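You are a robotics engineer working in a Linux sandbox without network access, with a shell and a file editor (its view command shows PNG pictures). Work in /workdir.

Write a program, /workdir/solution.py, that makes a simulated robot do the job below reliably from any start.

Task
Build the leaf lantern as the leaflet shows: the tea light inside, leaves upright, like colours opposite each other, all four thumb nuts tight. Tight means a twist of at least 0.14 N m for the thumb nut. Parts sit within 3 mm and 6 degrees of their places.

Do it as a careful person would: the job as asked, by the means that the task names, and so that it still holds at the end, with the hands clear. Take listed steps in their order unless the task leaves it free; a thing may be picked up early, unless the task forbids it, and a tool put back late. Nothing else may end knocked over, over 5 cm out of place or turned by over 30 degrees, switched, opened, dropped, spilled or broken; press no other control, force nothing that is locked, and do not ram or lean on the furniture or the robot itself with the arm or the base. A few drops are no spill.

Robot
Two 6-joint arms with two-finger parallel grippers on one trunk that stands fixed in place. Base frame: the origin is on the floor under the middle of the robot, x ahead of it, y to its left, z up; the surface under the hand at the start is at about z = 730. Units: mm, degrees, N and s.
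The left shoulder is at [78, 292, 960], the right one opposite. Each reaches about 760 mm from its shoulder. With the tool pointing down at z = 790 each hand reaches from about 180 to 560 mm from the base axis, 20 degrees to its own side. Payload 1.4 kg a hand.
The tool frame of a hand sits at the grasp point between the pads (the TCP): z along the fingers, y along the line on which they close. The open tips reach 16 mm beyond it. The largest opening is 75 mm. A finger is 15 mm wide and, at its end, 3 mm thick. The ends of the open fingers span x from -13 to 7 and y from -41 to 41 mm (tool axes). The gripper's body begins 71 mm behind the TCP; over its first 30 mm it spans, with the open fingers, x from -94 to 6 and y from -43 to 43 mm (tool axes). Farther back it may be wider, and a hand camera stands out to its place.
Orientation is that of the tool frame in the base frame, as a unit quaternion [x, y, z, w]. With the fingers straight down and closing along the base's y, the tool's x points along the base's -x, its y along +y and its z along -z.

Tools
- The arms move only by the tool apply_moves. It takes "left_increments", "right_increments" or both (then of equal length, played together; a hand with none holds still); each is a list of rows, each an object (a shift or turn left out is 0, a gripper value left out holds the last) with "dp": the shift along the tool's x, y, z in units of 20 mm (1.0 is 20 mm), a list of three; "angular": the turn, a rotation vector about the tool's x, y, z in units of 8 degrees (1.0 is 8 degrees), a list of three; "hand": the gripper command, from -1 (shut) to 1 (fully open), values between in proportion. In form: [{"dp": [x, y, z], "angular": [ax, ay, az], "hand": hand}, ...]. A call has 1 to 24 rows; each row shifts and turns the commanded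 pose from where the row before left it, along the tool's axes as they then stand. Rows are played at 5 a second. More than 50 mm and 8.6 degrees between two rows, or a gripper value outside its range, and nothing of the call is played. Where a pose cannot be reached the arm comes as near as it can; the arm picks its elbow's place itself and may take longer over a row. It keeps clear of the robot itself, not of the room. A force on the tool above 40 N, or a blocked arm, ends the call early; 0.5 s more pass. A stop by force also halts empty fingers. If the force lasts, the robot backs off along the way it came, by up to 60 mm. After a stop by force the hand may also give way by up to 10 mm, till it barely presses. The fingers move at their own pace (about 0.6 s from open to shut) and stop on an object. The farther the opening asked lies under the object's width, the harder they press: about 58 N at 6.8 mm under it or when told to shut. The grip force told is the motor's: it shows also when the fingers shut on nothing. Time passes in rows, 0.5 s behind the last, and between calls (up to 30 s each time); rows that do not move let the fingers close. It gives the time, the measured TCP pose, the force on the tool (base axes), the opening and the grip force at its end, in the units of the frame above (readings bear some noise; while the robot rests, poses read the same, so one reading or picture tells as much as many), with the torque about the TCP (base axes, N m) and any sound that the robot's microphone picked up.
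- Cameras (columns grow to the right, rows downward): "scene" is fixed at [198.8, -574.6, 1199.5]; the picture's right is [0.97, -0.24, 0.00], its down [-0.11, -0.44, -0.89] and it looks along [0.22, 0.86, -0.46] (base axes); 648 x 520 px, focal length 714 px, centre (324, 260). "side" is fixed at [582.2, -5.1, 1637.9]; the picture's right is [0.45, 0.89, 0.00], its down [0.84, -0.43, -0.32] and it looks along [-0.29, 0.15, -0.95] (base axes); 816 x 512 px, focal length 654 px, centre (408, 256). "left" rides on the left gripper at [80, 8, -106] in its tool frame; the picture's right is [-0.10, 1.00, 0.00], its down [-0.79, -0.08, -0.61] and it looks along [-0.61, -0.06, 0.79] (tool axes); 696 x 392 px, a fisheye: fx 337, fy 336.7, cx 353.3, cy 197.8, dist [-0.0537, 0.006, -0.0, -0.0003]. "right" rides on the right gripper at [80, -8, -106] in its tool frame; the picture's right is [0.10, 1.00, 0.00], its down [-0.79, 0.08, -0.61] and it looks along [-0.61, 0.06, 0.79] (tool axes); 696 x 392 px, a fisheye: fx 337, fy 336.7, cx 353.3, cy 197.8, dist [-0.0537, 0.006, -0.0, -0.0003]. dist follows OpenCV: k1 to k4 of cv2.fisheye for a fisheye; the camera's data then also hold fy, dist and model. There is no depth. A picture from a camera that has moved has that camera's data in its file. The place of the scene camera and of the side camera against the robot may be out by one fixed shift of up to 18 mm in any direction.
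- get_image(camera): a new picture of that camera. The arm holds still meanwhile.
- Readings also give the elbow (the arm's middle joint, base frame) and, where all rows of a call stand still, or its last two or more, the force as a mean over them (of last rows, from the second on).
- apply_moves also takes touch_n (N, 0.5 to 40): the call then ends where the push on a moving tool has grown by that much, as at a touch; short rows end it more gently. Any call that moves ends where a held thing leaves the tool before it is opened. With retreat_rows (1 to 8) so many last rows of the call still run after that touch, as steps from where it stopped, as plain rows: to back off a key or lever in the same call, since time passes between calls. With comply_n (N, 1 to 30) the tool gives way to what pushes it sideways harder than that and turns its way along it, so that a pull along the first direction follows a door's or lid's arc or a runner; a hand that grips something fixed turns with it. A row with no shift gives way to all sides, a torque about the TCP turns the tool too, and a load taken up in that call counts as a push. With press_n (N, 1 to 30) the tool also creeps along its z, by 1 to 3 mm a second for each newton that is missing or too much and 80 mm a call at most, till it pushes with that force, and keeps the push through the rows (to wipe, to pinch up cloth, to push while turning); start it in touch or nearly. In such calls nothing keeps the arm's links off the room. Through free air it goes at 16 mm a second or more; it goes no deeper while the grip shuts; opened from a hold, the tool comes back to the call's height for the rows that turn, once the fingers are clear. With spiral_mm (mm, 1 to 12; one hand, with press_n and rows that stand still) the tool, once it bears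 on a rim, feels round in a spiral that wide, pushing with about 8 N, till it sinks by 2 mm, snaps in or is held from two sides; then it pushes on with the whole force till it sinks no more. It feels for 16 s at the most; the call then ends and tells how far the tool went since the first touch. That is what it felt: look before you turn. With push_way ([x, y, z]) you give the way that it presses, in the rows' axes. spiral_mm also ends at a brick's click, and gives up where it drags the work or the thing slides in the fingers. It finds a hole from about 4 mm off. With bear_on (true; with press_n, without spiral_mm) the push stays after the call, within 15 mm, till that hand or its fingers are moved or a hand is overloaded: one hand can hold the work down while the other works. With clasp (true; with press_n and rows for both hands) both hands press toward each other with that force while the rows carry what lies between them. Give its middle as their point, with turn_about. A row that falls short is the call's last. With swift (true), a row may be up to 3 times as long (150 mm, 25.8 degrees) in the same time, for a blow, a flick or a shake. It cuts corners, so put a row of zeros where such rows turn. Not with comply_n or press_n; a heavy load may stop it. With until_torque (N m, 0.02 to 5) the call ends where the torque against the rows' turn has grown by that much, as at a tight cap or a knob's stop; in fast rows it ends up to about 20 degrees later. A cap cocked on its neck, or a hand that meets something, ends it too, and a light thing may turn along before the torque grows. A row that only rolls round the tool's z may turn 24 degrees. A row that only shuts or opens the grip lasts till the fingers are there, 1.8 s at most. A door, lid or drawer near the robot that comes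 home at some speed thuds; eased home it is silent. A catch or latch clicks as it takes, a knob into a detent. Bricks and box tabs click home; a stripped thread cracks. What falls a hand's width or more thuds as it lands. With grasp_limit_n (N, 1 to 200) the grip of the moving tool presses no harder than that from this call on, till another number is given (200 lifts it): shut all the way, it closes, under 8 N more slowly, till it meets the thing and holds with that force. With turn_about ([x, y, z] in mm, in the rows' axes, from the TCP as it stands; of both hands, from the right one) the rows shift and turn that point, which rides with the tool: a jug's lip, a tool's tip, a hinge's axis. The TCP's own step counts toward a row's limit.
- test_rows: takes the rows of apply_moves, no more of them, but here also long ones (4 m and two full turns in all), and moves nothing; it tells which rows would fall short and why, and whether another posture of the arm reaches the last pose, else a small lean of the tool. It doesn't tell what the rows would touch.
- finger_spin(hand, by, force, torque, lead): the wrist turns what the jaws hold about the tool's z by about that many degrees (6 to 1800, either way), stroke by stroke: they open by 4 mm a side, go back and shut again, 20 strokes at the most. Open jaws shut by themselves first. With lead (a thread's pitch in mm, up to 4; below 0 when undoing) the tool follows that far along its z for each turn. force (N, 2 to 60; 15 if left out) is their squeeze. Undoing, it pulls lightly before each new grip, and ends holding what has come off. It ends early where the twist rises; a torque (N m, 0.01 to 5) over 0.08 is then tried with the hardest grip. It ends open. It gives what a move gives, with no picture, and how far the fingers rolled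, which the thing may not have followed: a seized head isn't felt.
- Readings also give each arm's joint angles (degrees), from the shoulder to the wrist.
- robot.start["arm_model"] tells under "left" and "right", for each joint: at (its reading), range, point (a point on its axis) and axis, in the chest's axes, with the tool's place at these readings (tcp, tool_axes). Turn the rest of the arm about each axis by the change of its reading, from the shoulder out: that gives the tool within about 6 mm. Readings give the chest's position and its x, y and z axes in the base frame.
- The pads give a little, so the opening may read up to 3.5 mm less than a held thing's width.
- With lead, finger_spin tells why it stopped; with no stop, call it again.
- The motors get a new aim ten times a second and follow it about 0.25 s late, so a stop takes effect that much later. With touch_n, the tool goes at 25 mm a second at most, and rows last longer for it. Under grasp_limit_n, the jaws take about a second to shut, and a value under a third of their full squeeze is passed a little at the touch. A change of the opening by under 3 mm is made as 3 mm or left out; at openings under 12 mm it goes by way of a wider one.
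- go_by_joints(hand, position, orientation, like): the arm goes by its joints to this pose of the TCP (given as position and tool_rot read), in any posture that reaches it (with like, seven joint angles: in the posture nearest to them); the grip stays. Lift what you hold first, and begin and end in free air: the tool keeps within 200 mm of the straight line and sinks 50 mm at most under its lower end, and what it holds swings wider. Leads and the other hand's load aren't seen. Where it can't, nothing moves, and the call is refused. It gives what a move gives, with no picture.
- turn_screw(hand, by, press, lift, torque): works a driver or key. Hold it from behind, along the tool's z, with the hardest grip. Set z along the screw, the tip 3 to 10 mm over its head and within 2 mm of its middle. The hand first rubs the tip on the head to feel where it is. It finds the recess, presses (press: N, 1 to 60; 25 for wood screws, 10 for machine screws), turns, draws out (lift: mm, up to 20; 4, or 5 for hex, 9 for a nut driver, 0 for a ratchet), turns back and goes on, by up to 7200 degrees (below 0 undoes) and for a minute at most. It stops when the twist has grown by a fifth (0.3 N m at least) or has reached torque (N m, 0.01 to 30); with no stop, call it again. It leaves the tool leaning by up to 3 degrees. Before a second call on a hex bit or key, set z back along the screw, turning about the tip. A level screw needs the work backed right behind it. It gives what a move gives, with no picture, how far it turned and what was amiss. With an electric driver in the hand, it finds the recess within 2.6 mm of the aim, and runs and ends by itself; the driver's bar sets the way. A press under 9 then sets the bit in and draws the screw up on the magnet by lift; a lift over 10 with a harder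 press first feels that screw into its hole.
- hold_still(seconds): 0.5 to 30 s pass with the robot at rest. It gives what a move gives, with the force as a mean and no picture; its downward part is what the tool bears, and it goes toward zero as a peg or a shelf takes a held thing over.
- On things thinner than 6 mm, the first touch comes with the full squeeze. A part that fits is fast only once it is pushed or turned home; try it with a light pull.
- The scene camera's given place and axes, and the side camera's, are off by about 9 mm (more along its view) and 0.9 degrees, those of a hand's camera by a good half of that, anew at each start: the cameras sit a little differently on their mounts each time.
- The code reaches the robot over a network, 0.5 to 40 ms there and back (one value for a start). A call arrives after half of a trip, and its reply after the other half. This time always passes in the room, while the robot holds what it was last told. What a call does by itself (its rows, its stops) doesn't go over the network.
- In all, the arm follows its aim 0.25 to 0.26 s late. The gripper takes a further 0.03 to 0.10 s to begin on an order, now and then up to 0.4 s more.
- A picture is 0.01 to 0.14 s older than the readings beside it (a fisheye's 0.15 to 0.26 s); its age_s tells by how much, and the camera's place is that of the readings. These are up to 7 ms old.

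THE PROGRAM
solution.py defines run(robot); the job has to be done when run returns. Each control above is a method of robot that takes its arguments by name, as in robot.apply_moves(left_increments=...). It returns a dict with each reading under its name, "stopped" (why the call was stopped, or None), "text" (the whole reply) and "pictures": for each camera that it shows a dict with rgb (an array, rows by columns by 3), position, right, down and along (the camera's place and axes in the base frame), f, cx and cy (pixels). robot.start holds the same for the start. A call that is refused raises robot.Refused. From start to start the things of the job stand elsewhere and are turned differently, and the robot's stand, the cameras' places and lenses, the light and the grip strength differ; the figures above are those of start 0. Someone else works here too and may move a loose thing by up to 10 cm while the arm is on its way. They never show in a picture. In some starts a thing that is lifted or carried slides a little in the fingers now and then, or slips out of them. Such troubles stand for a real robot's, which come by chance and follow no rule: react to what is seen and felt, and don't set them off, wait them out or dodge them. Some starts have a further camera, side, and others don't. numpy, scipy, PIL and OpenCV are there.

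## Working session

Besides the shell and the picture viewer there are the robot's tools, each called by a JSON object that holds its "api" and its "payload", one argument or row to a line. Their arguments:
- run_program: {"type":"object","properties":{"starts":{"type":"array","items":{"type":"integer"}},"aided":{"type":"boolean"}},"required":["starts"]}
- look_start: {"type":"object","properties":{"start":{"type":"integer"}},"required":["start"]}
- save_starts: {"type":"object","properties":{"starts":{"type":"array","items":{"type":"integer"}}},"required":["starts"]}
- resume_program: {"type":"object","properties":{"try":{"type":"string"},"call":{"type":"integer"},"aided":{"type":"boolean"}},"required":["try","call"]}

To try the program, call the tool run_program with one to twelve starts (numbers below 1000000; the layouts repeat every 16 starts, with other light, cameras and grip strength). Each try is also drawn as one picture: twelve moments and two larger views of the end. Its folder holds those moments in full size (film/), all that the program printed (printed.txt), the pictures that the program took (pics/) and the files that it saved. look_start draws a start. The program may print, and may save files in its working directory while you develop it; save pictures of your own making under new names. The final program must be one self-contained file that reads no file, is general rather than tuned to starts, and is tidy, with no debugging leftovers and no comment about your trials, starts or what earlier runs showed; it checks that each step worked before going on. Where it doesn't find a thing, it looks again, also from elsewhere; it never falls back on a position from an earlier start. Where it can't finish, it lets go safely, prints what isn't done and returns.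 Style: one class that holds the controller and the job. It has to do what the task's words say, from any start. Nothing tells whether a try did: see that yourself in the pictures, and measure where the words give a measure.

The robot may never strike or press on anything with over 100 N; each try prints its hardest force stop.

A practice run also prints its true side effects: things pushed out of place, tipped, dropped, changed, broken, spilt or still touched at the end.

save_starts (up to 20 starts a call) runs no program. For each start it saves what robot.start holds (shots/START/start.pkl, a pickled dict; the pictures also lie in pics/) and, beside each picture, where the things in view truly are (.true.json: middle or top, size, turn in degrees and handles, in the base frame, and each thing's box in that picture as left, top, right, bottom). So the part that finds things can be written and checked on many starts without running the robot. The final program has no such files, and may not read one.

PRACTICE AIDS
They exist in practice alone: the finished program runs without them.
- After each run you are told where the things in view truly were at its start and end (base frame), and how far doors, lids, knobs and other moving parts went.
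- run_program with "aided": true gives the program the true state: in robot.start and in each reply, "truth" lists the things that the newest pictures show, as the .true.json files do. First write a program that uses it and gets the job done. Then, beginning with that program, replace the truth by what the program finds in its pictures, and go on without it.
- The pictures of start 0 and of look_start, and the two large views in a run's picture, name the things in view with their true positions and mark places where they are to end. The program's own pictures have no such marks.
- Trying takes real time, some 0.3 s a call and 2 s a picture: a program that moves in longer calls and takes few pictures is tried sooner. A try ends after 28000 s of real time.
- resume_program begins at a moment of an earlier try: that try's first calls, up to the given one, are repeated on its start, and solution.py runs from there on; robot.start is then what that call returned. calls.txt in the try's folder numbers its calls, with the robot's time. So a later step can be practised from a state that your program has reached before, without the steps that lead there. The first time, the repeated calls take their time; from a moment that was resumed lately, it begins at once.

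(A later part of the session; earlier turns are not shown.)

```bash
cd /workdir; cat src/b2_arm.py src/c_class.py
```

```text
# ---------------------------------------------------------------------------- the arms

SHOULDER = np.array([60.1, 300.0, 959.9])
SHOULDER_OFFSET, UPPER_ARM, FOREARM, WRIST_LINK, ELBOW_BEND = 20.0, 264.0, 252.2, 74.0, 13.76
WRIST = np.array([-44.0, 0.0, -166.3])      # in the tool frame
JOINT_LOW, JOINT_HIGH = np.array([-140, -85, 5, -85, 8, -108]), np.array([140, 112, 170, 86, 172, 108])
HAND_BALLS = np.array([[x, side * y, z, radius] for side in (-1, 1) for x, y, z, radius in (
    (0, 35, 0, 22), (-15, 42, -40, 32), (-60, 42, -55, 30), (-15, 22, -85, 38), (-70, 22, -85, 38), (-44, 0, -130, 45), (30, 0, -120, 20), (82, 6, -108, 32))])


def joints_of(hand, tool):
    """Joint angles for a tool pose in the robot's frame, and about how many mm it is from a limit."""
    wrist = place(tool, WRIST) - SHOULDER * [1, SIDE[hand], 1]
    heading = np.degrees(np.arctan2(wrist[1], wrist[0]))
    axes = turn(-Z * heading) @ tool[:3, :3]
    pitch = np.arctan2(-axes[2, 2], axes[0, 2])
    out = np.hypot(*wrist[:2]) - SHOULDER_OFFSET - WRIST_LINK * np.cos(pitch)
    up = wrist[2] + WRIST_LINK * np.sin(pitch)
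    span = np.hypot(out, up)
    elbow = np.arccos(np.clip((span ** 2 - UPPER_ARM ** 2 - FOREARM ** 2) / (2 * UPPER_ARM * FOREARM), -1, 1))
    lift = np.arctan2(out, up) - np.arctan2(FOREARM * np.sin(elbow), UPPER_ARM + FOREARM * np.cos(elbow))
    back = -np.array([np.sin(pitch), 0, np.cos(pitch)]) @ axes
    lift, elbow, pitch, swing, roll = np.degrees([lift, elbow, pitch, np.arcsin(axes[1, 2]), np.arctan2(-back[1], back[0])])
    elbow += ELBOW_BEND
    angles = np.array([heading, lift, elbow, pitch + 90 - lift - elbow, 90 - swing, roll])
    return angles, min(UPPER_ARM + FOREARM - span, 4 * np.minimum(angles - JOINT_LOW, JOINT_HIGH - angles).min())


def tool_of(hand, angles):
    """Tool pose in the robot's frame for these joint angles."""
    heading, lift, elbow, bend, swing, roll = angles
    slopes = np.radians([lift, lift + elbow - ELBOW_BEND, lift + elbow + bend])
    links = np.array([UPPER_ARM, FOREARM, WRIST_LINK])
    wrist = turn(Z * heading) @ [SHOULDER_OFFSET + links @ np.sin(slopes), 0, links @ np.cos(slopes)]
    axes = turn(Z * heading) @ turn(Y * (lift + elbow + bend)) @ turn(X * (swing - 90)) @ turn(Z * roll)
    return pose(SHOULDER * [1, SIDE[hand], 1] + wrist - axes @ WRIST, axes)


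def arm_balls(hand, tool):
    """Centres and radii of balls that cover an arm, in the robot's frame."""
    heading, lift, elbow, bend = joints_of(hand, tool)[0][:4]
    slopes = np.radians([lift, lift + elbow - ELBOW_BEND, lift + elbow + bend])
    links = np.c_[np.sin(slopes), 0 * slopes, np.cos(slopes)] * np.c_[[UPPER_ARM, FOREARM, WRIST_LINK]]
    steps = np.cumsum(np.repeat(links / np.c_[[6, 6, 2]], [6, 6, 2], 0), 0) + SHOULDER_OFFSET * X
    centres = place(upright(SHOULDER * [1, SIDE[hand], 1], heading), steps)
    return np.vstack([np.c_[centres, np.full(len(centres), 55)], np.c_[place(tool, HAND_BALLS[:, :3]), HAND_BALLS[:, 3]]])


# An arm is off by: fixed offsets of its joints, their play and sag at the present posture, the
# place of the robot against the board, and the place of the fingers on the wrist.
ARM_DOUBT = np.array([0.3, 0.5, 0.5, 2.5, 2.0, 3.0, 0.12, 0.04, 0.07, 0.13, 0.13, 0.1,
                      25, 25, 4, 0.5, 0.7, 4, 0.8, 0.8, 0.8, 0.2, 0.2, 0.2])
PLAY_RANGE = np.array([0.5, 25, 25, 25, 25, 25])     # joint travel over which the play is forgotten
LOOK_DOUBT = np.array([0.2, 0.2, 0.2, 0.04, 0.04, 0.04])
IN_GRIP = np.array([0.6, 0.3, 0.6, 0.4, 1.5, 0.6])   # how a thing can move between the pads
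SEATED = np.array([0.4, 0.4, 0.4, 0.3, 0.3, 0.8])    # how a part can move in its seat
ON_ROD = np.array([0.1, 0.1, 1.0, 0.05, 0.05, 0.01])  # how a nut can move on its rod
FLAT = np.array([1.0, 1.0, 0.02, 0.01, 0.01, 1.0])   # how a thing that lies flat can move
TIPPED = np.array([1.0, 1.0, 0.3, 0.3, 0.3, 1.0])    # and one that lies across an edge
FULL_SQUEEZE = 200

# Poses of the left hand, as position, heading and tilt in the robot's frame; the right one mirrors them.
REST = ((290, 420, 970), 0, 0)
VANTAGES = (((400, 280, 940), 0, 5), ((420, 100, 940), 0, 10), ((350, 30, 940), 5, 8), ((310, 150, 950), -10, 12),
            ((260, 150, 950), -90, -10), ((440, 180, 940), -75, 10), ((420, 360, 950), -80, 0),
            ((270, 330, 950), -90, -10), ((250, 20, 945), -80, 0), ((340, 110, 930), -35, 20), ((300, 150, 950), 70, 0), ((300, 330, 950), 0, -5))


def mirrored(hand, position, yaw, tilt):
    return pointing(np.multiply(position, [1, SIDE[hand], 1]), SIDE[hand] * yaw, tilt)


class LanternBuilder:
    """The controller of both arms, and the job."""

    class Trouble(Exception):
        """A step did not work."""

    def __init__(self, robot):
        self.robot, self.reply = robot, robot.start
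        self.parts, self.arms, self.missing = {}, {}, {}
        self.site, self.red, self.tight = pose(MAT), set(), set()
        for hand in HANDS:
            reading = self.reading(hand)
            self.arms[hand] = SimpleNamespace(
                aim=reading, angles=joints_of(hand, reading)[0], opening=None, offsets=np.zeros(6), play=np.zeros(6),
                stand=np.eye(4), tool=np.eye(4), spread=np.diag(ARM_DOUBT ** 2), mount=None, load=None, held_width=0.0, watching=False)
            self.add(hand, None, reading)
        self.note(robot.start)

    # ------------------------------------------------------------------------ where the hands truly are

    def reading(self, hand):
        return pose(self.reply[hand + "_position"], Rotation.from_quat(self.reply[hand + "_tool_rot"]).as_matrix())

    def width(self, hand):
        return self.reply[hand + "_grip_width"]

    def true_pose(self, hand, reading, change=np.zeros(24)):
        """Where the tool is, over the board, when it reads like this."""
        arm = self.arms[hand]
        angles = joints_of(hand, reading)[0]
        bent = inverse(tool_of(hand, angles)) @ tool_of(hand, angles + arm.offsets + arm.play + change[:6] + change[6:12])
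        return nudged(np.eye(4), change[12:18]) @ arm.stand @ reading @ bent @ nudged(arm.tool, change[18:])

    def reading_for(self, hand, goal, rounds=3):
        reading = inverse(self.arms[hand].stand) @ goal
        for _ in range(rounds):
            reading = reading @ inverse(self.true_pose(hand, reading)) @ goal
        return reading

    def sensitivity(self, hand):
        reading = self.reading(hand)
        here = self.true_pose(hand, reading)
        return np.array([twist_between(here, self.true_pose(hand, reading, 0.01 * change)) for change in np.eye(24)]).T / 0.01

    def expected(self, hand):
        effect = self.sensitivity(hand)
        return self.true_pose(hand, self.reading(hand)), effect @ self.arms[hand].spread @ effect.T + np.diag(LOOK_DOUBT ** 2)

    def learn(self, hand, mean, spread):
        """Kalman update of the arm's errors with the pose that a look has given the hand."""
        arm, seen = self.arms[hand], self.parts[hand]
        gain = arm.spread @ self.sensitivity(hand).T @ np.linalg.inv(spread)
        change = gain @ twist_between(mean, seen.local)
        arm.spread = arm.spread - gain @ (spread - seen.spread) @ gain.T
        arm.offsets, arm.play = arm.offsets + change[:6], arm.play + change[6:12]
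        arm.stand, arm.tool = nudged(np.eye(4), change[12:18]) @ arm.stand, nudged(arm.tool, change[18:])

    def note(self, reply):
        """Takes in the readings of a reply."""
        self.reply = reply
        for hand, arm in self.arms.items():
            angles = joints_of(hand, self.reading(hand))[0]
            kept = np.ones(24)
            kept[6:12] = np.exp(-np.maximum(np.abs(angles - arm.angles) - 0.05, 0) / PLAY_RANGE)
            arm.angles, arm.play = angles, arm.play * kept[6:12]
            arm.spread = arm.spread * np.outer(kept, kept) + np.diag((1 - kept ** 2) * ARM_DOUBT ** 2)
            self.parts[hand].local = self.true_pose(hand, self.reading(hand))
            if arm.opening is None or abs(arm.opening - self.width(hand)) > 0.4:
                arm.opening = self.width(hand)
                self.parts[hand].form = gripper_shape(arm.opening)

    # ------------------------------------------------------------------------ moving

    def run_rows(self, hand, aims, opening=None, rest=1, pace=35.0, swing=8.0, **options):
        """Leads the commanded pose through these poses. Returns whether the torque that the options name ended it."""
        arm = self.arms[hand]
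        steps, last = [], arm.aim
        for aim in aims:
            twist = twist_between(last, aim)
            count = int(max(length(twist[:3]) / pace, length(twist[3:]) / swing)) + 1
            steps += [between(last, aim, (k + 1) / count) for k in range(count)]
            last = aim
        steps += [last] * rest
        while steps:
            batch, steps = steps[:24], steps[24:]
            twists = [twist_between(a, b) for a, b in zip([arm.aim] + batch, batch)]
            rows = [{"dp": (twist[:3] / 20).round(6).tolist(), "angular": (twist[3:] / 8).round(6).tolist()} for twist in twists]
            if opening is not None:
                rows[0]["hand"] = float(np.clip(opening / 37.5 - 1, -1, 1))
            self.note(self.robot.apply_moves(**{hand + "_increments": rows}, **options))
            cut_short = self.reply["stopped"] or any("out of reach" in key for key in self.reply)
            arm.aim = self.reading(hand) if cut_short else batch[-1]
            self.check_load(hand)
            if "torque grew" in (self.reply["stopped"] or ""):
                return True
            if cut_short:
                raise self.Trouble(f"the {hand} hand did not get there: {self.reply['stopped'] or 'out of reach'}")
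        return False

    def check_load(self, hand):
        name = self.arms[hand].load
        if name and (self.width(hand) < self.arms[hand].held_width - 1.4 or "left the tool" in (self.reply["stopped"] or "")):
            self.arms[hand].load = None
            self.lose(name, "slipped out of the fingers")

    def go(self, hand, goal, **options):
        self.run_rows(hand, [self.reading_for(hand, goal)], **options)

    def set_opening(self, hand, opening, **options):
        self.run_rows(hand, [], opening, **options)

    def correct(self, hand, goal, gain=1.0, **options):
        """A short move from where the hand truly is, which keeps the lead of the command over the tool."""
        here = self.where(hand)
        step = inverse(self.reading_for(hand, here)) @ self.reading_for(hand, between(here, goal, gain))
        self.run_rows(hand, [self.arms[hand].aim @ step], **options)

    # ------------------------------------------------------------------------ keeping clear

    def skyline(self, margin, without=(), floor=TABLE, extra=()):
        """Height of what stands around, grown sideways by the margin, as a function of points."""
        bodies = [np.c_[rectangle(*BOARD), np.zeros(4)], np.c_[rectangle(95, 95, *MAT[:2]), np.ones(4)], *extra]
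        for name, part in self.parts.items():
            if not set(self.chain(name)) & {*HANDS, *without}:
                bodies += [place(self.where(name), body.points) for body in part.form.solids]
        heights, corner = np.full((901, 1301), TABLE, np.float32), np.array([500, 650])
        for points in sorted(bodies, key=lambda points: points[:, 2].max()):
            cv2.fillConvexPoly(heights, cv2.convexHull((16 * (points[:, :2] + corner)[:, ::-1]).astype(np.int32)), points[:, 2].max(), shift=4)
        heights = np.maximum(cv2.dilate(heights, cv2.getStructuringElement(cv2.MORPH_ELLIPSE, (2 * margin + 1,) * 2)), floor)

        def height(points):
            cells = np.clip((points[..., :2] + corner + 0.5).astype(int), 0, [900, 1300])
            return heights[cells[..., 0], cells[..., 1]]
        return height

    def bulk(self, hand, opening):
        """Points all over the hand and its load, in the tool frame."""
        loads = [place(inverse(self.where(hand)) @ self.where(name), part.kind.skin)
                 for name, part in self.parts.items() if hand in list(self.chain(name))[1:]]
        return np.vstack([gripper_skin(round(opening)), *loads])

    @staticmethod
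    def headroom(bulk, goals, skyline):
        return min((points[:, 2] - skyline(points)).min() for points in (place(goal, bulk) for goal in goals))

    def reach(self, hand, goals):
        """About how many mm the hardest of these poses lies within the arm's reach."""
        return min(joints_of(hand, self.reading_for(hand, goal, 1))[1] for goal in goals)

    def gap(self, hand, goals, others):
        """Distance between the arms, with this hand at any of the goals and the other one at any of the others."""
        mine, theirs = (np.vstack([self.balls(arm, step) for step in steps]) for arm, steps in ((hand, goals), (OTHER[hand], others)))
        return (length(mine[:, None, :3] - theirs[:, :3]) - mine[:, 3:] - theirs[:, 3]).min()

    def balls(self, hand, goal):
        balls = arm_balls(hand, self.reading_for(hand, goal, 1))
        balls[:, :3] = place(self.arms[hand].stand, balls[:, :3])
        return np.vstack([balls, np.r_[place(goal, 25 * Z), 85]]) if self.arms[hand].load else balls

    def park(self, hand):
        rest = mirrored(hand, *REST)
        if length(twist_between(rest, self.arms[hand].aim)) > 20:
            self.travel(hand, self.true_pose(hand, rest), polite=False)

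    def make_room(self, hand, goals):
        if self.gap(hand, goals, [self.where(OTHER[hand])]) < 28:
            self.park(OTHER[hand])

    def travel(self, hand, goal, opening=None, polite=True):
        """Takes the hand from one pose in free air to another, on an arc over whatever is in between."""
        aim, self.arms[hand].watching = self.reading_for(hand, goal), False
        start, end = joints_of(hand, self.arms[hand].aim)[0], joints_of(hand, aim)[0]
        bulk, tight, wide = self.bulk(hand, opening or self.width(hand)), self.skyline(1), self.skyline(10, floor=28)
        shares = np.linspace(0, 1, 41)[1:, None]
        best = (np.inf, None)
        for rise, ramp, draw in [(0, 1, 0)] + [(rise, ramp, draw) for rise in (6, 12, 20, 30) for ramp in (0.4, 0.15) for draw in (0, 0.7)]:
            if rise >= best[0]:
                break
            arch = np.minimum(np.minimum(shares, 1 - shares) / ramp, 1)
            onward = shares if rise == 0 else np.clip((shares - 0.3 * ramp) / (1 - 0.6 * ramp), 0, 1)
            path = start + onward * (end - start) + arch * rise * np.array([0, -1, draw * 0.5, draw * 0.5, 0, 0])
            path = [tool_of(hand, angles) for angles in np.clip(path, JOINT_LOW, JOINT_HIGH)]
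            points = np.array([place(self.true_pose(hand, step), bulk) for step in path])
            cost = rise + 2 * np.clip(12 - (points[..., 2] - wide(points)).min(1), 0, 25).sum()
            if cost < best[0] and (points[..., 2] > tight(points)).all():
                best = (cost, path)
        if best[1] is None:
            raise self.Trouble(f"there is no free way for the {hand} hand")
        if polite:
            self.make_room(hand, [self.true_pose(hand, step) for step in best[1][3::2]])
        aims, last = [], self.arms[hand].aim
        for step, following in zip(best[1], best[1][1:]):
            twist = twist_between(last, following)
            if length(twist[:3]) > 30 or length(twist[3:]) > 7.5:
                aims.append(step)
                last = step
        self.run_rows(hand, aims + [aim], opening)
```

```bash
cd /workdir; cat src/d_vision.py src/e_find.py
```

```text
    # ------------------------------------------------------------------------ seeing

    def add(self, name, form, local, parent=None, slack=None):
        self.parts[name] = SimpleNamespace(kind=KINDS.get(name.rstrip("0123")), form=form, local=local, parent=parent, rest=None, slack=slack,
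                                           spread=np.zeros((6, 6)), support=0.0, marks=0.0)

    def chain(self, name):
        while name:
            yield name
            name = self.parts[name].parent

    def family(self, name):
        """The part and all that moves with it."""
        return [other for other in self.parts if name in self.chain(other)]

    def where(self, name):
        frame = np.eye(4)
        for link in self.chain(name):
            frame = self.parts[link].local @ frame
        return frame

    def attach(self, name, parent):
        """From now on the part moves with that parent."""
        part = self.parts[name]
        part.local, part.parent = inverse(self.where(parent)) @ self.where(name), parent

    def eye(self, view):
        return self.where(view.hand) @ self.arms[view.hand].mount if view.hand else view.eye

    def freeze(self, view):
        """Keeps a view good for later, when its hand has moved on."""
        clear = view.inside.astype(np.uint8)
        for hand in HANDS:
            for body in self.parts[hand].form.solids:
                points = place(inverse(self.eye(view)) @ self.where(hand), body.points)
                points = (points[:, None, None] + np.linspace(0, 1, 5)[:, None] * (points[:, None] - points[:, None, None])).reshape(-1, 3)
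                points = points[points[:, 2] > 0.3 * length(points)]
                if len(points) > 2:
                    cv2.fillConvexPoly(clear, cv2.convexHull(project(view.lens, points).astype(np.int32)), 0)
        view.eye, view.inside, view.hand = self.eye(view), cv2.erode(clear, np.ones((7, 7))) > 0, None
        return view

    @staticmethod
    def develop(hand, picture):
        rgb = picture["rgb"].astype(np.float32)
        rows, columns = np.indices(rgb.shape[:2])
        inside = np.hypot(columns - picture["cx"], rows - picture["cy"]) < 0.99 * picture["f"]
        inside[:3], inside[-3:], inside[:, :3], inside[:, -3:] = False, False, False, False
        return SimpleNamespace(hand=hand, lens=picture, rgb=rgb, inside=inside)

    def in_sight(self, view, points):
        """Pixels of the points, and which of them the picture shows."""
        eye = self.eye(view)
        pixels = project(view.lens, place(inverse(eye), points))
        height, width = view.inside.shape
        cells = np.clip(pixels.round().astype(int), 0, [width - 1, height - 1])
        shown = view.inside[cells[:, 1], cells[:, 0]]
        for name, part in self.parts.items():
            if name in HANDS and not view.hand:
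                continue
            frame = inverse(self.where(name))
            rest = np.nonzero(shown)[0]
            local, origin = place(frame, points[rest]), place(frame, eye[:3, 3])
            blocked = hidden(part.form, origin, local, -0.4)
            if name in HANDS:
                near = length(local) < 40
                blocked |= ~near & hidden(part.form, origin, local, 1.5)
            shown[rest[blocked]] = False
        return pixels, shown

    def match(self, view, names, reach):
        """Pairs the samples on the outlines of these parts with edges found within reach pixels."""
        eye = self.eye(view)
        rows, owners = [], []
        for name in names:
            frame, form = self.where(name), self.parts[name].form
            points, tangents, outward, dark = outline(form, place(inverse(frame), eye[:3, 3]))
            rows.append(np.hstack([points, place(frame, points), tangents @ frame[:3, :3].T, outward @ frame[:3, :3].T, dark[:, None]]))
            owners += [name] * len(points)
        rows, owners = np.vstack(rows), np.array(owners)
        pixels, shown = self.in_sight(view, rows[:, 3:6])
        local, points, tangents, outward, dark = np.split(rows[shown], [3, 6, 9, 12], 1)
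        pixels, owners, dark = pixels[shown], owners[shown], dark[:, 0] > 0
        if not len(pixels):
            return None
        along, outside = (project(view.lens, place(inverse(eye), points + 0.2 * way)) - pixels for way in (tangents, outward))
        density = np.minimum(length(along) / 0.2, 1.0)
        along = unit(along)
        across = along[:, ::-1] * [1, -1]
        across[(across * outside).sum(1) < 0] *= -1
        crease = length(outward) == 0

        # A crease close beside another edge would be mistaken for it.
        a, b = cKDTree(pixels).query_pairs(max(3.5, min(reach, 6)), output_type="ndarray").T
        beside = (np.abs((along[a] * along[b]).sum(1)) > 0.9) & (np.abs(((pixels[a] - pixels[b]) * across[a]).sum(1)) > 0.6)
        crowded = np.zeros(len(pixels), bool)
        crowded[a[beside]] = crowded[b[beside]] = True

        steps = np.arange(-reach - 1.25, reach + 1.3, 0.5)
        profile = 0
        for slide in (-0.8, 0, 0.8):
            spots = (pixels[:, None] + steps[:, None] * across[:, None] + slide * along[:, None]).astype(np.float32)
            profile = profile + cv2.remap(view.rgb, spots, None, cv2.INTER_CUBIC, borderMode=cv2.BORDER_REPLICATE) / 3
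        light = (np.maximum(profile, 0) / 255) ** 2.2
        change = profile[:, 3:] - profile[:, :-3]
        slope, contrast = length(light[:, 3:] - light[:, :-3]), length(change)[:, 1:-1]
        offsets = (steps[3:] + steps[:-3])[1:-1] / 2
        peak = (slope[:, 1:-1] >= slope[:, :-2]) & (slope[:, 1:-1] > slope[:, 2:])
        brighter = np.maximum(change[..., 0], change[..., 0] - change[..., 2])[:, 1:-1] > 0
        peak &= np.where((dark & ~crease)[:, None], brighter | (contrast < 15), True)
        peak &= np.where((dark & crease)[:, None], contrast < 60, True)
        score = peak * np.sqrt(contrast) * np.exp(-0.5 * (offsets / reach) ** 2)
        index, best = np.arange(len(pixels)), score.argmax(1)
        low, top, high = (slope[index, best + k] for k in range(3))
        offset = offsets[best] + 0.25 * (low - high) / np.minimum(low - 2 * top + high, -1e-9)
        strength = np.where(score.max(1) > 0, contrast[index, best], 0)
        usable = ~(crease & crowded)
        weight = usable * (strength > 5) * density * np.minimum(strength / 20, 1) ** 2
        return SimpleNamespace(view=view, owners=owners, local=local, across=across, weight=weight, telling=usable * density * ~crease,
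                               pixels=pixels + np.clip(offset, -reach - 1, reach + 1)[:, None] * across)

    def misfit(self, marks, free):
        """Distances from the outlines to their edges, in pixels, and how they change with the free poses."""
        eye = self.eye(marks.view)
        points = np.zeros_like(marks.local)
        links = {}
        for name in set(marks.owners):
            own = marks.owners == name
            points[own] = place(self.where(name), marks.local[own])
            for link in self.chain(name):
                links[link] = links.get(link, 0) + own
        links[marks.view.hand] = links.get(marks.view.hand, 0) - np.ones(len(points))
        pixels = project(marks.view.lens, place(inverse(eye), points + np.vstack([np.zeros(3), 0.01 * np.eye(3)])[:, None]))
        errors = ((pixels - marks.pixels) * marks.across).sum(-1)
        gradient = (errors[1:] - errors[0]).T / 0.01
        jacobian = np.zeros((len(points), len(free), 6))
        for slot, name in enumerate(free):
            if name in links:
                frame = self.where(name)
                pull = gradient @ frame[:3, :3] * links[name][:, None]
                jacobian[:, slot] = np.hstack([pull, np.radians(np.cross(place(inverse(frame), points), pull))])
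        return errors[0], jacobian.reshape(len(points), -1)

    def fit(self, views, priors, names, reaches):
        """Moves parts and hands until the outlines of the named parts lie on the edges in the pictures.

        priors gives, for each one that may move, its likeliest pose and the covariance of that."""
        stiffness = block_diag(*[np.linalg.inv(spread) for _, spread in priors.values()])
        for reach in reaches:
            found = [marks for marks in (self.match(view, names, reach) for view in views) if marks]
            tolerance = max(0.5, reach / 4)
            for _ in range(3):
                normal = stiffness.copy()
                pull = stiffness @ np.concatenate([twist_between(mean, self.parts[name].local) for name, (mean, _) in priors.items()])
                for marks in found:
                    errors, jacobian = self.misfit(marks, priors)
                    weight = marks.weight / (1 + (errors / tolerance) ** 2) ** 1.5 / (1.5 * tolerance) ** 2
                    normal += jacobian.T @ (jacobian * weight[:, None])
                    pull += jacobian.T @ (weight * errors)
                for name, step in zip(priors, np.linalg.solve(normal, -pull).reshape(-1, 6)):
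                    self.parts[name].local = nudged(self.parts[name].local, step)
        spread = np.linalg.inv(normal)
        for slot, name in enumerate(priors):
            self.parts[name].spread = spread[6 * slot:6 * slot + 6, 6 * slot:6 * slot + 6]
        agreed = [(marks, (np.abs(self.misfit(marks, priors)[0]) < 1.0) & (marks.weight > 0)) for marks in found]
        for name in names:
            part = self.parts[name]
            part.marks = sum((marks.telling * (marks.owners == name)).sum() for marks in found)
            part.support = sum((marks.telling * good * (marks.owners == name)).sum() for marks, good in agreed) / max(part.marks, 1e-9)
        return found

    def snap(self, hand):
        return self.develop(hand, self.robot.get_image(camera=hand)["pictures"][hand])

    def study(self, views, names, reaches=(6, 3, 2), slack=None):
        """Fits the hands and the named parts to the views, and teaches the arms' models what that shows."""
        hands = [view.hand for view in views if view.hand]
        priors = {hand: self.expected(hand) for hand in hands}
        for name in names:
            part = self.parts[name]
            give = (slack or {}).get(name, part.slack)
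            held = part.parent in HANDS
            priors[name] = (part.local if part.rest is None else part.rest,
                            carried_spread(inverse(part.local) @ pose(PAD) if held else np.eye(4), give))
        found = self.fit(views, priors, ["board", *names], reaches)
        if self.parts["board"].support > 0.6:
            for hand in hands:
                self.learn(hand, *priors[hand])
        return found

    def agreement(self, name):
        """Share of the outlines of a part and its family that lay on edges at the last fit, and how much of them was in sight."""
        parts = [self.parts[other] for other in self.family(name)]
        marks = sum(part.marks for part in parts)
        return sum(part.support * part.marks for part in parts) / max(marks, 1e-9), marks

    def regain(self, views, name, guesses):
        """Tries other poses for a part that fits badly. Returns whether one was clearly better."""
        part = self.parts[name]
        spread = carried_spread(inverse(part.local) @ pose(PAD) if part.parent in HANDS else np.eye(4), 3 * np.array(part.slack))
        best, before = (self.agreement(name)[0] + 0.1, part.local), part.local
        for guess in guesses:
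            part.local = guess
            self.fit(views, {name: (guess, spread)}, self.family(name), (8, 4, 2))
            share, marks = self.agreement(name)
            if share > max(best[0], 0.55) and marks > 20:
                best = (share, part.local)
        part.local = best[1]
        return part.local is not before

    # ------------------------------------------------------------------------ finding things

    def plan_view(self, view, frame, half_x, half_y, cell):
        """The picture laid onto the level plane of the frame, and where that plane can be seen."""
        xs, ys = np.arange(-half_x, half_x + cell / 2, cell), np.arange(-half_y, half_y + cell / 2, cell)
        grid = np.stack(np.broadcast_arrays(xs[:, None], ys, 0.0), -1)
        pixels = project(view.lens, place(inverse(self.eye(view)) @ frame, grid)).astype(np.float32)
        seen = cv2.remap(view.inside.astype(np.uint8), pixels, None, cv2.INTER_NEAREST) > 0
        return SimpleNamespace(rgb=cv2.remap(view.rgb, pixels, None, cv2.INTER_LINEAR), seen=seen, pixels=pixels, grid=grid, cell=cell, frame=frame)

    @staticmethod
    def materials(plan):
        """Where a plan view shows wood, the green mat, black, white or brass, judged against the wood."""
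        red, green, blue = np.moveaxis(2.2 * np.log(plan.rgb + 4), -1, 0)
        tones = np.stack([green, green - red, blue - green], -1)
        warm = plan.seen & (tones[..., 1] < -0.2) & (plan.rgb[..., 0] > 100)
        if warm.sum() < 50:
            warm = np.ones_like(warm)
        level, greener, bluer = np.moveaxis(tones - np.median(tones[warm], 0), -1, 0)
        kinds = {"wood": (level > -0.8) & (np.abs(greener) < 0.25) & (np.abs(bluer) < 0.5),
                 "mat": (level < -0.7) & (greener > 0.22) & (bluer < 0.45),
                 "black": (level < -1.3) & (greener > 0.15) & (bluer >= 0.45),
                 "white": (level > -0.6) & (greener > 0.2) & (bluer > 0.45),
                 "brass": (bluer < -0.35) & (greener < 0.3)}
        return {kind: (found & plan.seen).astype(np.float32) for kind, found in kinds.items()}

    @staticmethod
    def best_square(plan, layers, yaws):
        """The place and yaw at which square bands (map, from, to) are best filled, and how well."""
        reach = int(1.42 * max(outer for _, _, outer in layers) / plan.cell)
        offsets = np.stack(np.meshgrid(*[np.arange(-reach, reach + 1) * plan.cell] * 2, indexing="ij"), -1)
        best = (-1.0, None)
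        for yaw in yaws:
            distance = np.abs(offsets @ turn(Z * yaw)[:2, :2]).max(-1)
            score = 1.0
            for layer, inner, outer in layers:
                band = ((distance >= inner) & (distance < outer)).astype(np.float32)
                filled, seen = (cv2.filter2D(image, -1, band / band.sum(), borderType=cv2.BORDER_CONSTANT)
                                for image in (layer, plan.seen.astype(np.float32)))
                score = score * np.maximum(filled, 0) / (seen + 0.15) * 1.15
            cell = np.unravel_index(score.argmax(), score.shape)
            if score[cell] > best[0]:
                best = (score[cell], plan.frame @ upright(plan.grid[cell], yaw))
        return best

    def spot_board(self, view):
        """Score and pose of the board, as far as the pose of the view's hand is right."""
        plan = self.plan_view(self.freeze(copy(view)), self.arms[view.hand].stand @ upright([450, 0, BOARD_TOP]), 300, 400, 4)
        kinds = self.materials(plan)
        score, middle = self.best_square(plan, [(kinds["mat"] + kinds["black"], 0, 70), (kinds["mat"], 70, 93), (kinds["wood"], 100, 120)],
                                         range(-20, 21, 4))
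        return score, middle @ pose(-MAT * [1, 1, 0])

    def edge_map(self, views, frame, half_x, half_y):
        """Edges that the views agree on in the level plane of the frame, as complex numbers of twice their direction."""
        total, weights = 0j, 0.3
        for view in views:
            plan = self.plan_view(view, frame, half_x, half_y, CELL)
            detail = np.minimum(np.minimum(*(length(np.gradient(plan.pixels, axis=axis)) for axis in (0, 1))), 1.5)
            along_x, along_y = np.gradient(cv2.GaussianBlur(np.log(plan.rgb + 15), (0, 0), 0.8), axis=(0, 1))
            slope = along_x + 1j * along_y
            weight = plan.seen * detail ** 2
            total = total + weight * (slope ** 2).sum(-1) / ((np.abs(slope) ** 2).sum(-1) + 0.05 ** 2)
            weights = weights + weight
        return total / weights, plan.grid

    def candidates(self, views, stance, centre, half_x, half_y):
        """Scores and poses, best first, at which a part might rest in this stance within that area."""
        edges, grid = self.edge_map(views, pose([*centre[:2], stance.height]), half_x + stance.radius, half_y + stance.radius)
        size = int(stance.radius / CELL) + 2
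        scores = []
        for yaw in stance.yaws:
            points, tangents = (stance.edges[:, k:k + 3] @ turn(Z * yaw).T for k in (0, 3))
            stencil = np.zeros((2 * size + 1,) * 2, complex)
            np.add.at(stencil, tuple((points[:, :2] / CELL + size).round().astype(int).T), -(tangents @ [1, 1j, 0]) ** 2 / len(points))
            scores.append(sum(cv2.filter2D(np.float32(share(edges)), -1, share(stencil), borderType=cv2.BORDER_CONSTANT) for share in (np.real, np.imag)))
        score, yaw = np.max(scores, 0), np.array(stance.yaws)[np.argmax(scores, 0)]
        peaks = np.argwhere((score == cv2.dilate(score, np.ones((9, 9)))) & (score > 0.2))
        found = [(score[i, j], upright(grid[i, j] + [*centre[:2], 0], yaw[i, j]) @ stance.frame) for i, j in peaks]
        return sorted(found, key=lambda entry: -entry[0])

    def locate(self, name, views):
        """Looks for a missing part all over the table in these views. Returns whether it is found."""
        part, taken, ground = self.missing[name], self.skyline(2), self.skyline(0, self.parts)
        middle = part.kind.skin.mean(0)
        guesses = [guess for stance in part.kind.stances for guess in self.candidates(views, stance, [0, 0], *(BOARD + 25))]
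        guesses = sorted((guess for guess in guesses if taken(place(guess[1], middle)) < 5), key=lambda guess: -guess[0])
        self.parts[name], best = part, (0.25, None, None)
        for score, frame in guesses[:4]:
            points = place(frame, part.kind.skin)
            heights = ground(points[points[:, 2] < points[:, 2].min() + 1])
            flat = np.ptp(heights) == 0
            part.local = shifted(frame, heights.mean() * Z)
            doubt = carried_spread(pose(middle, frame[:3, :3].T), [3, 3, 0.02, 0.01, 0.01, 3] if flat else [3, 3, 2, 10, 10, 3])
            self.fit(views, {name: (part.local, doubt)}, [name], (6, 4, 3, 2, 2))
            if part.support > 0.5 and score * part.support > best[0]:
                best = (score * part.support, part.local, FLAT if flat else TIPPED)
        if best[1] is None:
            del self.parts[name]
            return False
        part.local, part.slack = best[1:]
        del self.missing[name]
        return True

    def lose(self, name, reason):
        """Notes that a part's place is no longer known."""
        self.attach(name, None)
        part = self.parts[name]
        if name != "base":
            self.missing[name], part.rest = self.parts.pop(name), None
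        raise self.Trouble(f"the {part.kind.title} {reason}")

    def viewpoints(self, point):
        """Hands and poses to look from: first round about the point, then all over the table."""
        skylines, near = [self.skyline(margin, floor=40) for margin in (10, 15)], []
        for bearing in (180, 100, 260, 140, 220):
            way = turn(Z * bearing) @ X
            options = [(self.strain(hand, goal, 0, 75, skylines), hand, goal) for hand in HANDS for distance, tilt in ((70, 0), (120, 12), (190, 28))
                       for goal in [pointing([*point[:2], 165] + distance * way, bearing + 180, tilt)]]
            cost, hand, goal = min(options, key=lambda option: option[0])
            if cost < np.inf:
                near.append((hand, goal))
        return near[:3] + [(hand, self.true_pose(hand, mirrored(hand, *vantage))) for hand in HANDS for vantage in VANTAGES]

    def view_from(self, hand, goal):
        self.travel(hand, goal, 75)
        view = self.snap(hand)
        self.study([view], ["base"], (10, 6, 3, 2))
        return self.freeze(view)

    def search(self, name):
        """Looks for a missing part from one place after another."""
        views = []
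        for hand, goal in self.viewpoints(self.missing[name].local[:3, 3]):
            views.append(self.view_from(hand, goal))
            if len(views) % 3 == 0 and self.locate(name, views):
                return
        raise self.Trouble(f"the {self.missing[name].kind.title} is nowhere to be seen")

    def redness(self, name, views):
        """How much redder than green the leaf on a pane looks."""
        points, total, weights = place(self.where(name), [[x, 0, z] for x in range(-18, 19, 3) for z in range(36, 76, 3)]), 0.0, 1e-9
        for view in views:
            normal = self.where(name)[:3, 1]
            facing = unit(self.eye(view)[:3, 3] - points[0]) @ normal
            pixels, shown = self.in_sight(view, points + 2 * np.sign(facing) * normal)
            red, green, _ = view.rgb[tuple(pixels[shown].round().astype(int).T[::-1])].T
            total, weights = total + facing ** 2 * ((red - green) / (red + green + 20)).sum(), weights + facing ** 2 * shown.sum()
        return total / weights
```

```bash
cd /workdir; cat src/f_survey.py src/g_plan.py
```

```text
    # ------------------------------------------------------------------------ getting to know the place

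    def calibrate_camera(self, hand, views):
        """Finds how the camera sits on the hand from the fingers, the only thing that stays dark in all views."""
        view = self.develop(hand, dict(views[0].lens, rgb=np.max([view.rgb for view in views], 0)))
        self.arms[hand].mount = inverse(self.reading(hand)) @ camera_pose(views[-1].lens)
        parts, self.parts = self.parts, {}
        self.add(hand, shape([]), np.eye(4))
        self.add("fingers", shape([("edge", parts[hand].form.edges)], dark=True), np.eye(4), hand)
        self.fit([view], {"fingers": (np.eye(4), np.diag(np.square([3.5] * 3 + [0.35] * 3)))}, ["fingers"], (25, 16, 8, 4, 2))
        fingers, self.parts = self.parts["fingers"], parts
        if fingers.support > 0.8:
            self.arms[hand].mount = inverse(fingers.local) @ self.arms[hand].mount
        return fingers.support > 0.8

    def lay_out(self, board):
        """Makes this pose of the board the origin of the job's frame."""
        for arm in self.arms.values():
            arm.stand = inverse(board) @ arm.stand
        self.note(self.reply)
        self.add("board", board_shape(), np.eye(4))
        self.add("room", room_shape(), np.eye(4))
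        self.add("platform", platform_shape(), inverse(board))
        self.add("base", base_shape(), pose(MAT), slack=FLAT)
        for k in range(4):
            self.add(f"post{k}", post_shape(), pose([-50, 150 + 55 * k, 0]), slack=[0.5, 0.5, 0.05, 0.2, 0.2, 1.5])
            self.add(f"pane{k}", pane_shape(), pose([-5 + 45 * k, -235, 0], turn(-2 * Y) @ turn(90 * Z)), slack=[1.5, 0.7, 0.05, 1.5, 0.05, 0.7])
            for name in (f"post{k}", f"pane{k}"):
                self.parts[name].rest = self.parts[name].local
        for name in ("roof", "dome", "light", *NUTS):
            self.add(name, KINDS[name.rstrip("0123")].form, np.eye(4))
            self.missing[name] = self.parts.pop(name)

    def lock_on(self, view):
        """Fits a view whose pose is still rough. Returns whether the board fits."""
        hand, landmarks = view.hand, ["board", "base", *(f"post{k}" for k in range(4))]
        prior = self.expected(hand)
        best = (0.0, prior[0])
        for start in (prior[0], inverse(self.spot_board(view)[1]) @ prior[0]):
            for reaches in ((24, 16, 10, 6), ()):
                self.parts[hand].local = start
                if reaches:
                    self.fit([view], {hand: prior}, ["board"], reaches)
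                self.fit([view], {hand: prior}, landmarks, (12, 8, 5, 3, 2))
                agreement = sum(self.parts[name].support * self.parts[name].marks for name in landmarks)
                if agreement > best[0] and self.parts["board"].support > 0.7:
                    best = (agreement, self.parts[hand].local)
        self.parts[hand].local = best[1]
        if best[0] > 60:
            self.fit([view], {hand: prior}, landmarks, (2,))
            self.learn(hand, *prior)
        return best[0] > 60

    def get_bearings(self, hand, shots):
        """Finds where the arm stands against the board from pairs of a reply and a view. Returns the views that fit."""
        self.note(shots[-1][0])
        if not self.calibrate_camera(hand, [view for _, view in shots]):
            return []
        views = []
        if "board" not in self.parts:
            spotted = []
            for reply, view in shots:
                self.note(reply)
                spotted.append(self.spot_board(view))
            self.lay_out(max(spotted, key=lambda entry: entry[0])[1])
        for last in (False, True):
            self.arms[hand].spread = np.diag(ARM_DOUBT ** 2) / (9 if last else 1)
            for reply, view in shots:
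                self.note(reply)
                if self.lock_on(view) and last:
                    views.append(self.freeze(copy(view)))
        return views

    def survey(self):
        """Calibrates both hands, and finds the board and all that lies on it."""
        shots = {hand: [] for hand in HANDS}
        for hand in HANDS:
            self.run_rows(hand, [mirrored(hand, *REST)], 75)
        for vantages in (VANTAGES[:7], VANTAGES[7:]):
            views = {}
            for hand in HANDS:
                for vantage in vantages:
                    self.run_rows(hand, [mirrored(hand, *vantage)])
                    shots[hand].append((self.reply, self.snap(hand)))
                views[hand] = self.get_bearings(hand, shots[hand])
                self.run_rows(hand, [mirrored(hand, *REST)])
            if min(map(len, views.values())) >= 4:
                views = views["left"] + views["right"]
                if all([self.locate(name, views) for name in list(self.missing)]) or len(shots["left"]) == len(VANTAGES):
                    self.study(views, ["base", *POSTS, *PANES])
                    self.red = set(sorted(PANES, key=lambda name: self.redness(name, views))[2:])
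                    return
        raise self.Trouble("the cameras on the hands do not find the work board")

    # ------------------------------------------------------------------------ choosing how to take a part

    def strain(self, hand, goal, rise, opening, skylines):
        """How awkward it is to come down to this pose from rise mm above; infinite where that can't be done."""
        goals = [shifted(goal, height * Z) for height in (rise, 0)]
        joints = [joints_of(hand, self.reading_for(hand, step, 1)) for step in goals]
        margin = min(margin for _, margin in joints)
        if margin < 4:
            return np.inf
        tight, wide = (self.headroom(gripper_skin(opening), goals, skyline) for skyline in skylines)
        if tight < 0.5:
            return np.inf
        platform = inverse(self.where("platform"))
        blind = hidden(self.parts["platform"].form, (platform @ goals[0] @ self.arms[hand].mount)[:3, 3], place(platform, [goal[:3, 3]]), 0)
        across = max(0, 40 - SIDE[hand] * (platform @ goal)[1, 3]) / 25
        return max(0, 30 - margin) / 4 + abs(joints[1][0][5]) / 40 + across + 4 * (wide < 0.5) + 8 * blind[0]

    def skylines(self, *without, extra=()):
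        return [self.skyline(margin, without, extra=extra) for margin in (1, 6)]

    def seat_pose(self, seat):
        return self.where(seat.parent) @ seat.frame

    def best_turn(self, hand, name, grip, seat, skylines, opening):
        """Strain and pose of the part for the easiest of the like ways in which it can sit in the seat, held with this grip."""
        options = []
        for spin in self.parts[name].kind.turns:
            frame, strain = self.seat_pose(seat) @ spin, 0.0
            for yaw in range(0, seat.sweep + 1, 30):
                if strain < np.inf:
                    strain = max(strain, self.strain(hand, frame @ upright([0, 0, 0], -yaw) @ grip, seat.hover, opening, skylines))
            options.append((strain, spin))
        return min(options, key=lambda option: option[0])

    def plan(self, name, target, limit=np.inf):
        """The hand and the grip that best take the part from where it is to the target seat; its cost is the limit if none does better."""
        kind, skylines = self.parts[name].kind, self.skylines(name)
        source, best = seat(np.eye(4), hover=kind.rise, parent=name), SimpleNamespace(cost=limit, hand=None)
        for cost, grip in sorted(kind.grips, key=lambda entry: entry[0]):
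            for hand in HANDS:
                if cost < best.cost:
                    first, spin = self.best_turn(hand, name, grip, source, skylines, kind.opening)
                    if cost + first < best.cost:
                        second, last_spin = self.best_turn(hand, name, squared(grip), target, skylines, kind.release)
                        if cost + first + second < best.cost:
                            best = SimpleNamespace(cost=cost + first + second, name=name, hand=hand, grip=spin @ grip,
                                                   goal=self.seat_pose(target) @ last_spin @ squared(grip))
        return best

    def ease(self, name, frame, skylines):
        """The least cost of taking the part from this pose."""
        kind, best = self.parts[name].kind, np.inf
        for cost, grip in sorted(kind.grips, key=lambda entry: entry[0]):
            for hand in HANDS:
                if cost < best:
                    best = min(best, cost + self.best_turn(hand, name, grip, seat(frame, hover=kind.rise, parent=None), skylines, kind.opening)[0])
        return best

    def lookout(self, hand, work):
        """A pose from which the hand can watch the lantern, across the line of sight of the other one at work there."""
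        skylines, best = [self.skyline(margin) for margin in (8, 15)], (np.inf, None)
        sight = unit((work[0] @ self.arms[OTHER[hand]].mount)[:2, 2])
        for distance in (190, 220, 260):
            for bearing in SIDE[hand] * np.arange(60, 166, 15):
                way = turn(Z * bearing) @ X
                goal = pointing(self.where("base")[:3, 3] + distance * way + (130 + 0.35 * distance) * Z, bearing + 180, 30)
                cost = distance / 15 + 12 * (way[:2] @ sight) ** 2 - 3 * (length(goal[:3, 3] - self.where(hand)[:3, 3]) < 12)
                cost += self.strain(hand, goal, 0, 75, skylines)
                if cost < best[0] and self.gap(hand, [goal], work) > 36:
                    best = (cost, goal)
        return best[1]

    def plan_stroke(self, name):
        """The hand, the grip and the yaws, in order, for long and easy strokes on a nut."""
        axis, skylines, best = self.rod_axis(name, NUT_DOWN + 1.5), self.skylines(name), (np.inf, None)
        for hand in HANDS:
            for tilt in (0, 10, 20, 30):
                grip = grip_above(NUT_GRIP, tilt)
                strains = [self.strain(hand, axis @ upright([0, 0, 0], yaw) @ grip, 20, 32, skylines) for yaw in range(0, 360, 10)]
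                worst = np.array(strains)
                for count in range(1, 18):
                    worst = np.maximum(worst, np.roll(strains, count))
                    cost = worst.min() + tilt / 10 + 160 / count
                    if cost < best[0]:
                        best = (cost, (hand, grip, 10.0 * worst.argmin(), 10.0 * (worst.argmin() - count)))
        if best[1] is None:
            raise self.Trouble("no hand can turn the thumb nut there")
        return best[1]

    # ------------------------------------------------------------------------ choosing where to work

    def lane(self, site):
        """The strip of board over which the base slides between its mat and the site."""
        return np.vstack([place(frame, np.c_[rectangle(66, 66), np.full(4, 15)]) for frame in (pose(MAT), self.where("base"), site)])

    def surroundings(self, name, site):
        """Skylines as they will be when the part's turn comes."""
        lantern = place(pose(MAT) if name == "dome" else site, np.c_[rectangle(66, 66), np.full(4, 135)])
        return self.skylines(name, "base", extra=[lantern])

    def in_lane(self, names, site):
        """Which of these things stand in the way of the base."""
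        lane = self.skyline(10, self.parts, extra=[self.lane(site)])
        return [name for name in names if lane(place(self.where(name), skin(self.parts[name].form))).max() > 5]

    def loose(self):
        return [name for name in ("light", *NUTS, "dome") if name in self.parts and not self.parts[name].parent]

    def choose_site(self):
        """Where the lantern can be built with the least trouble: the panes need it within close reach of the hands."""
        base, home, best = self.parts["base"], self.where("base"), (np.inf, None)
        spots = [place(self.where("platform"), [x, y, BOARD_TOP]) for x in (415, 395, 375) for y in range(-40, 61, 20)]
        for site in [home, *(pose(spot * [1, 1, 0]) for spot in spots)]:
            if site is not home and (self.in_lane(["room", "roof", *POSTS, *PANES], site) or site[0, 3] < 72 - BOARD[0]):
                continue
            cost = (site is not home) * (8 + 4 * len(self.in_lane(self.loose(), site)) + length(site[:3, 3] - home[:3, 3]) / 50)
            base.local = site
            for place_for_pane in PANE_SEATS:
                cost += self.plan(PANES[1], place_for_pane, best[0] - cost).cost if cost < best[0] else 0
            base.local = home
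            if cost < best[0]:
                best = (cost, site)
        if best[1] is None:
            raise self.Trouble("there is no place where the hands reach all round the lantern")
        return best[1]

    def plan_aside(self, name, onward=None):
        """A free spot for the part, and the plan for taking it there. From there it is easily taken, to the onward seat if one is given."""
        part, later = self.parts[name], self.surroundings(name, self.site)
        radius, start = length(part.kind.skin[:, :2]).max(), part.local
        taken = self.skyline(int(radius) + 22, [name], extra=[self.lane(self.site)])
        spots = np.mgrid[radius + 12 - BOARD[0]:BOARD[0] - radius:16, radius + 12 - BOARD[1]:BOARD[1] - radius:16, 0:1].reshape(3, -1).T
        spots = spots[taken(spots) < 1.5]
        handy = length(place(inverse(self.where("platform")), spots)[:, :2] - [350, 0])
        spots = spots[np.argsort(length(spots - start[:3, 3]) + handy)]
        best, tried = (np.inf, None, None), []
        for spot in spots:
            if len(tried) > (5 if best[0] < np.inf else 40):
                break
            if self.skyline(int(radius), self.parts)(spot) > 0 or any(length(spot - other) < 30 for other in tried):
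                continue
            tried.append(spot)
            target, cost = seat(pose(spot), hover=part.kind.lift, parent=None), self.ease(name, pose(spot), later)
            if onward and cost < best[0]:
                part.local = target.frame
                cost, part.local = self.plan(name, onward).cost, start
            if cost < best[0]:
                plan = self.plan(name, target, best[0] - cost)
                if plan.hand:
                    best = (cost + plan.cost, plan, target)
        if best[1] is None:
            raise self.Trouble(f"no hand can take the {part.kind.title} from where it is")
        return best[1:]
```

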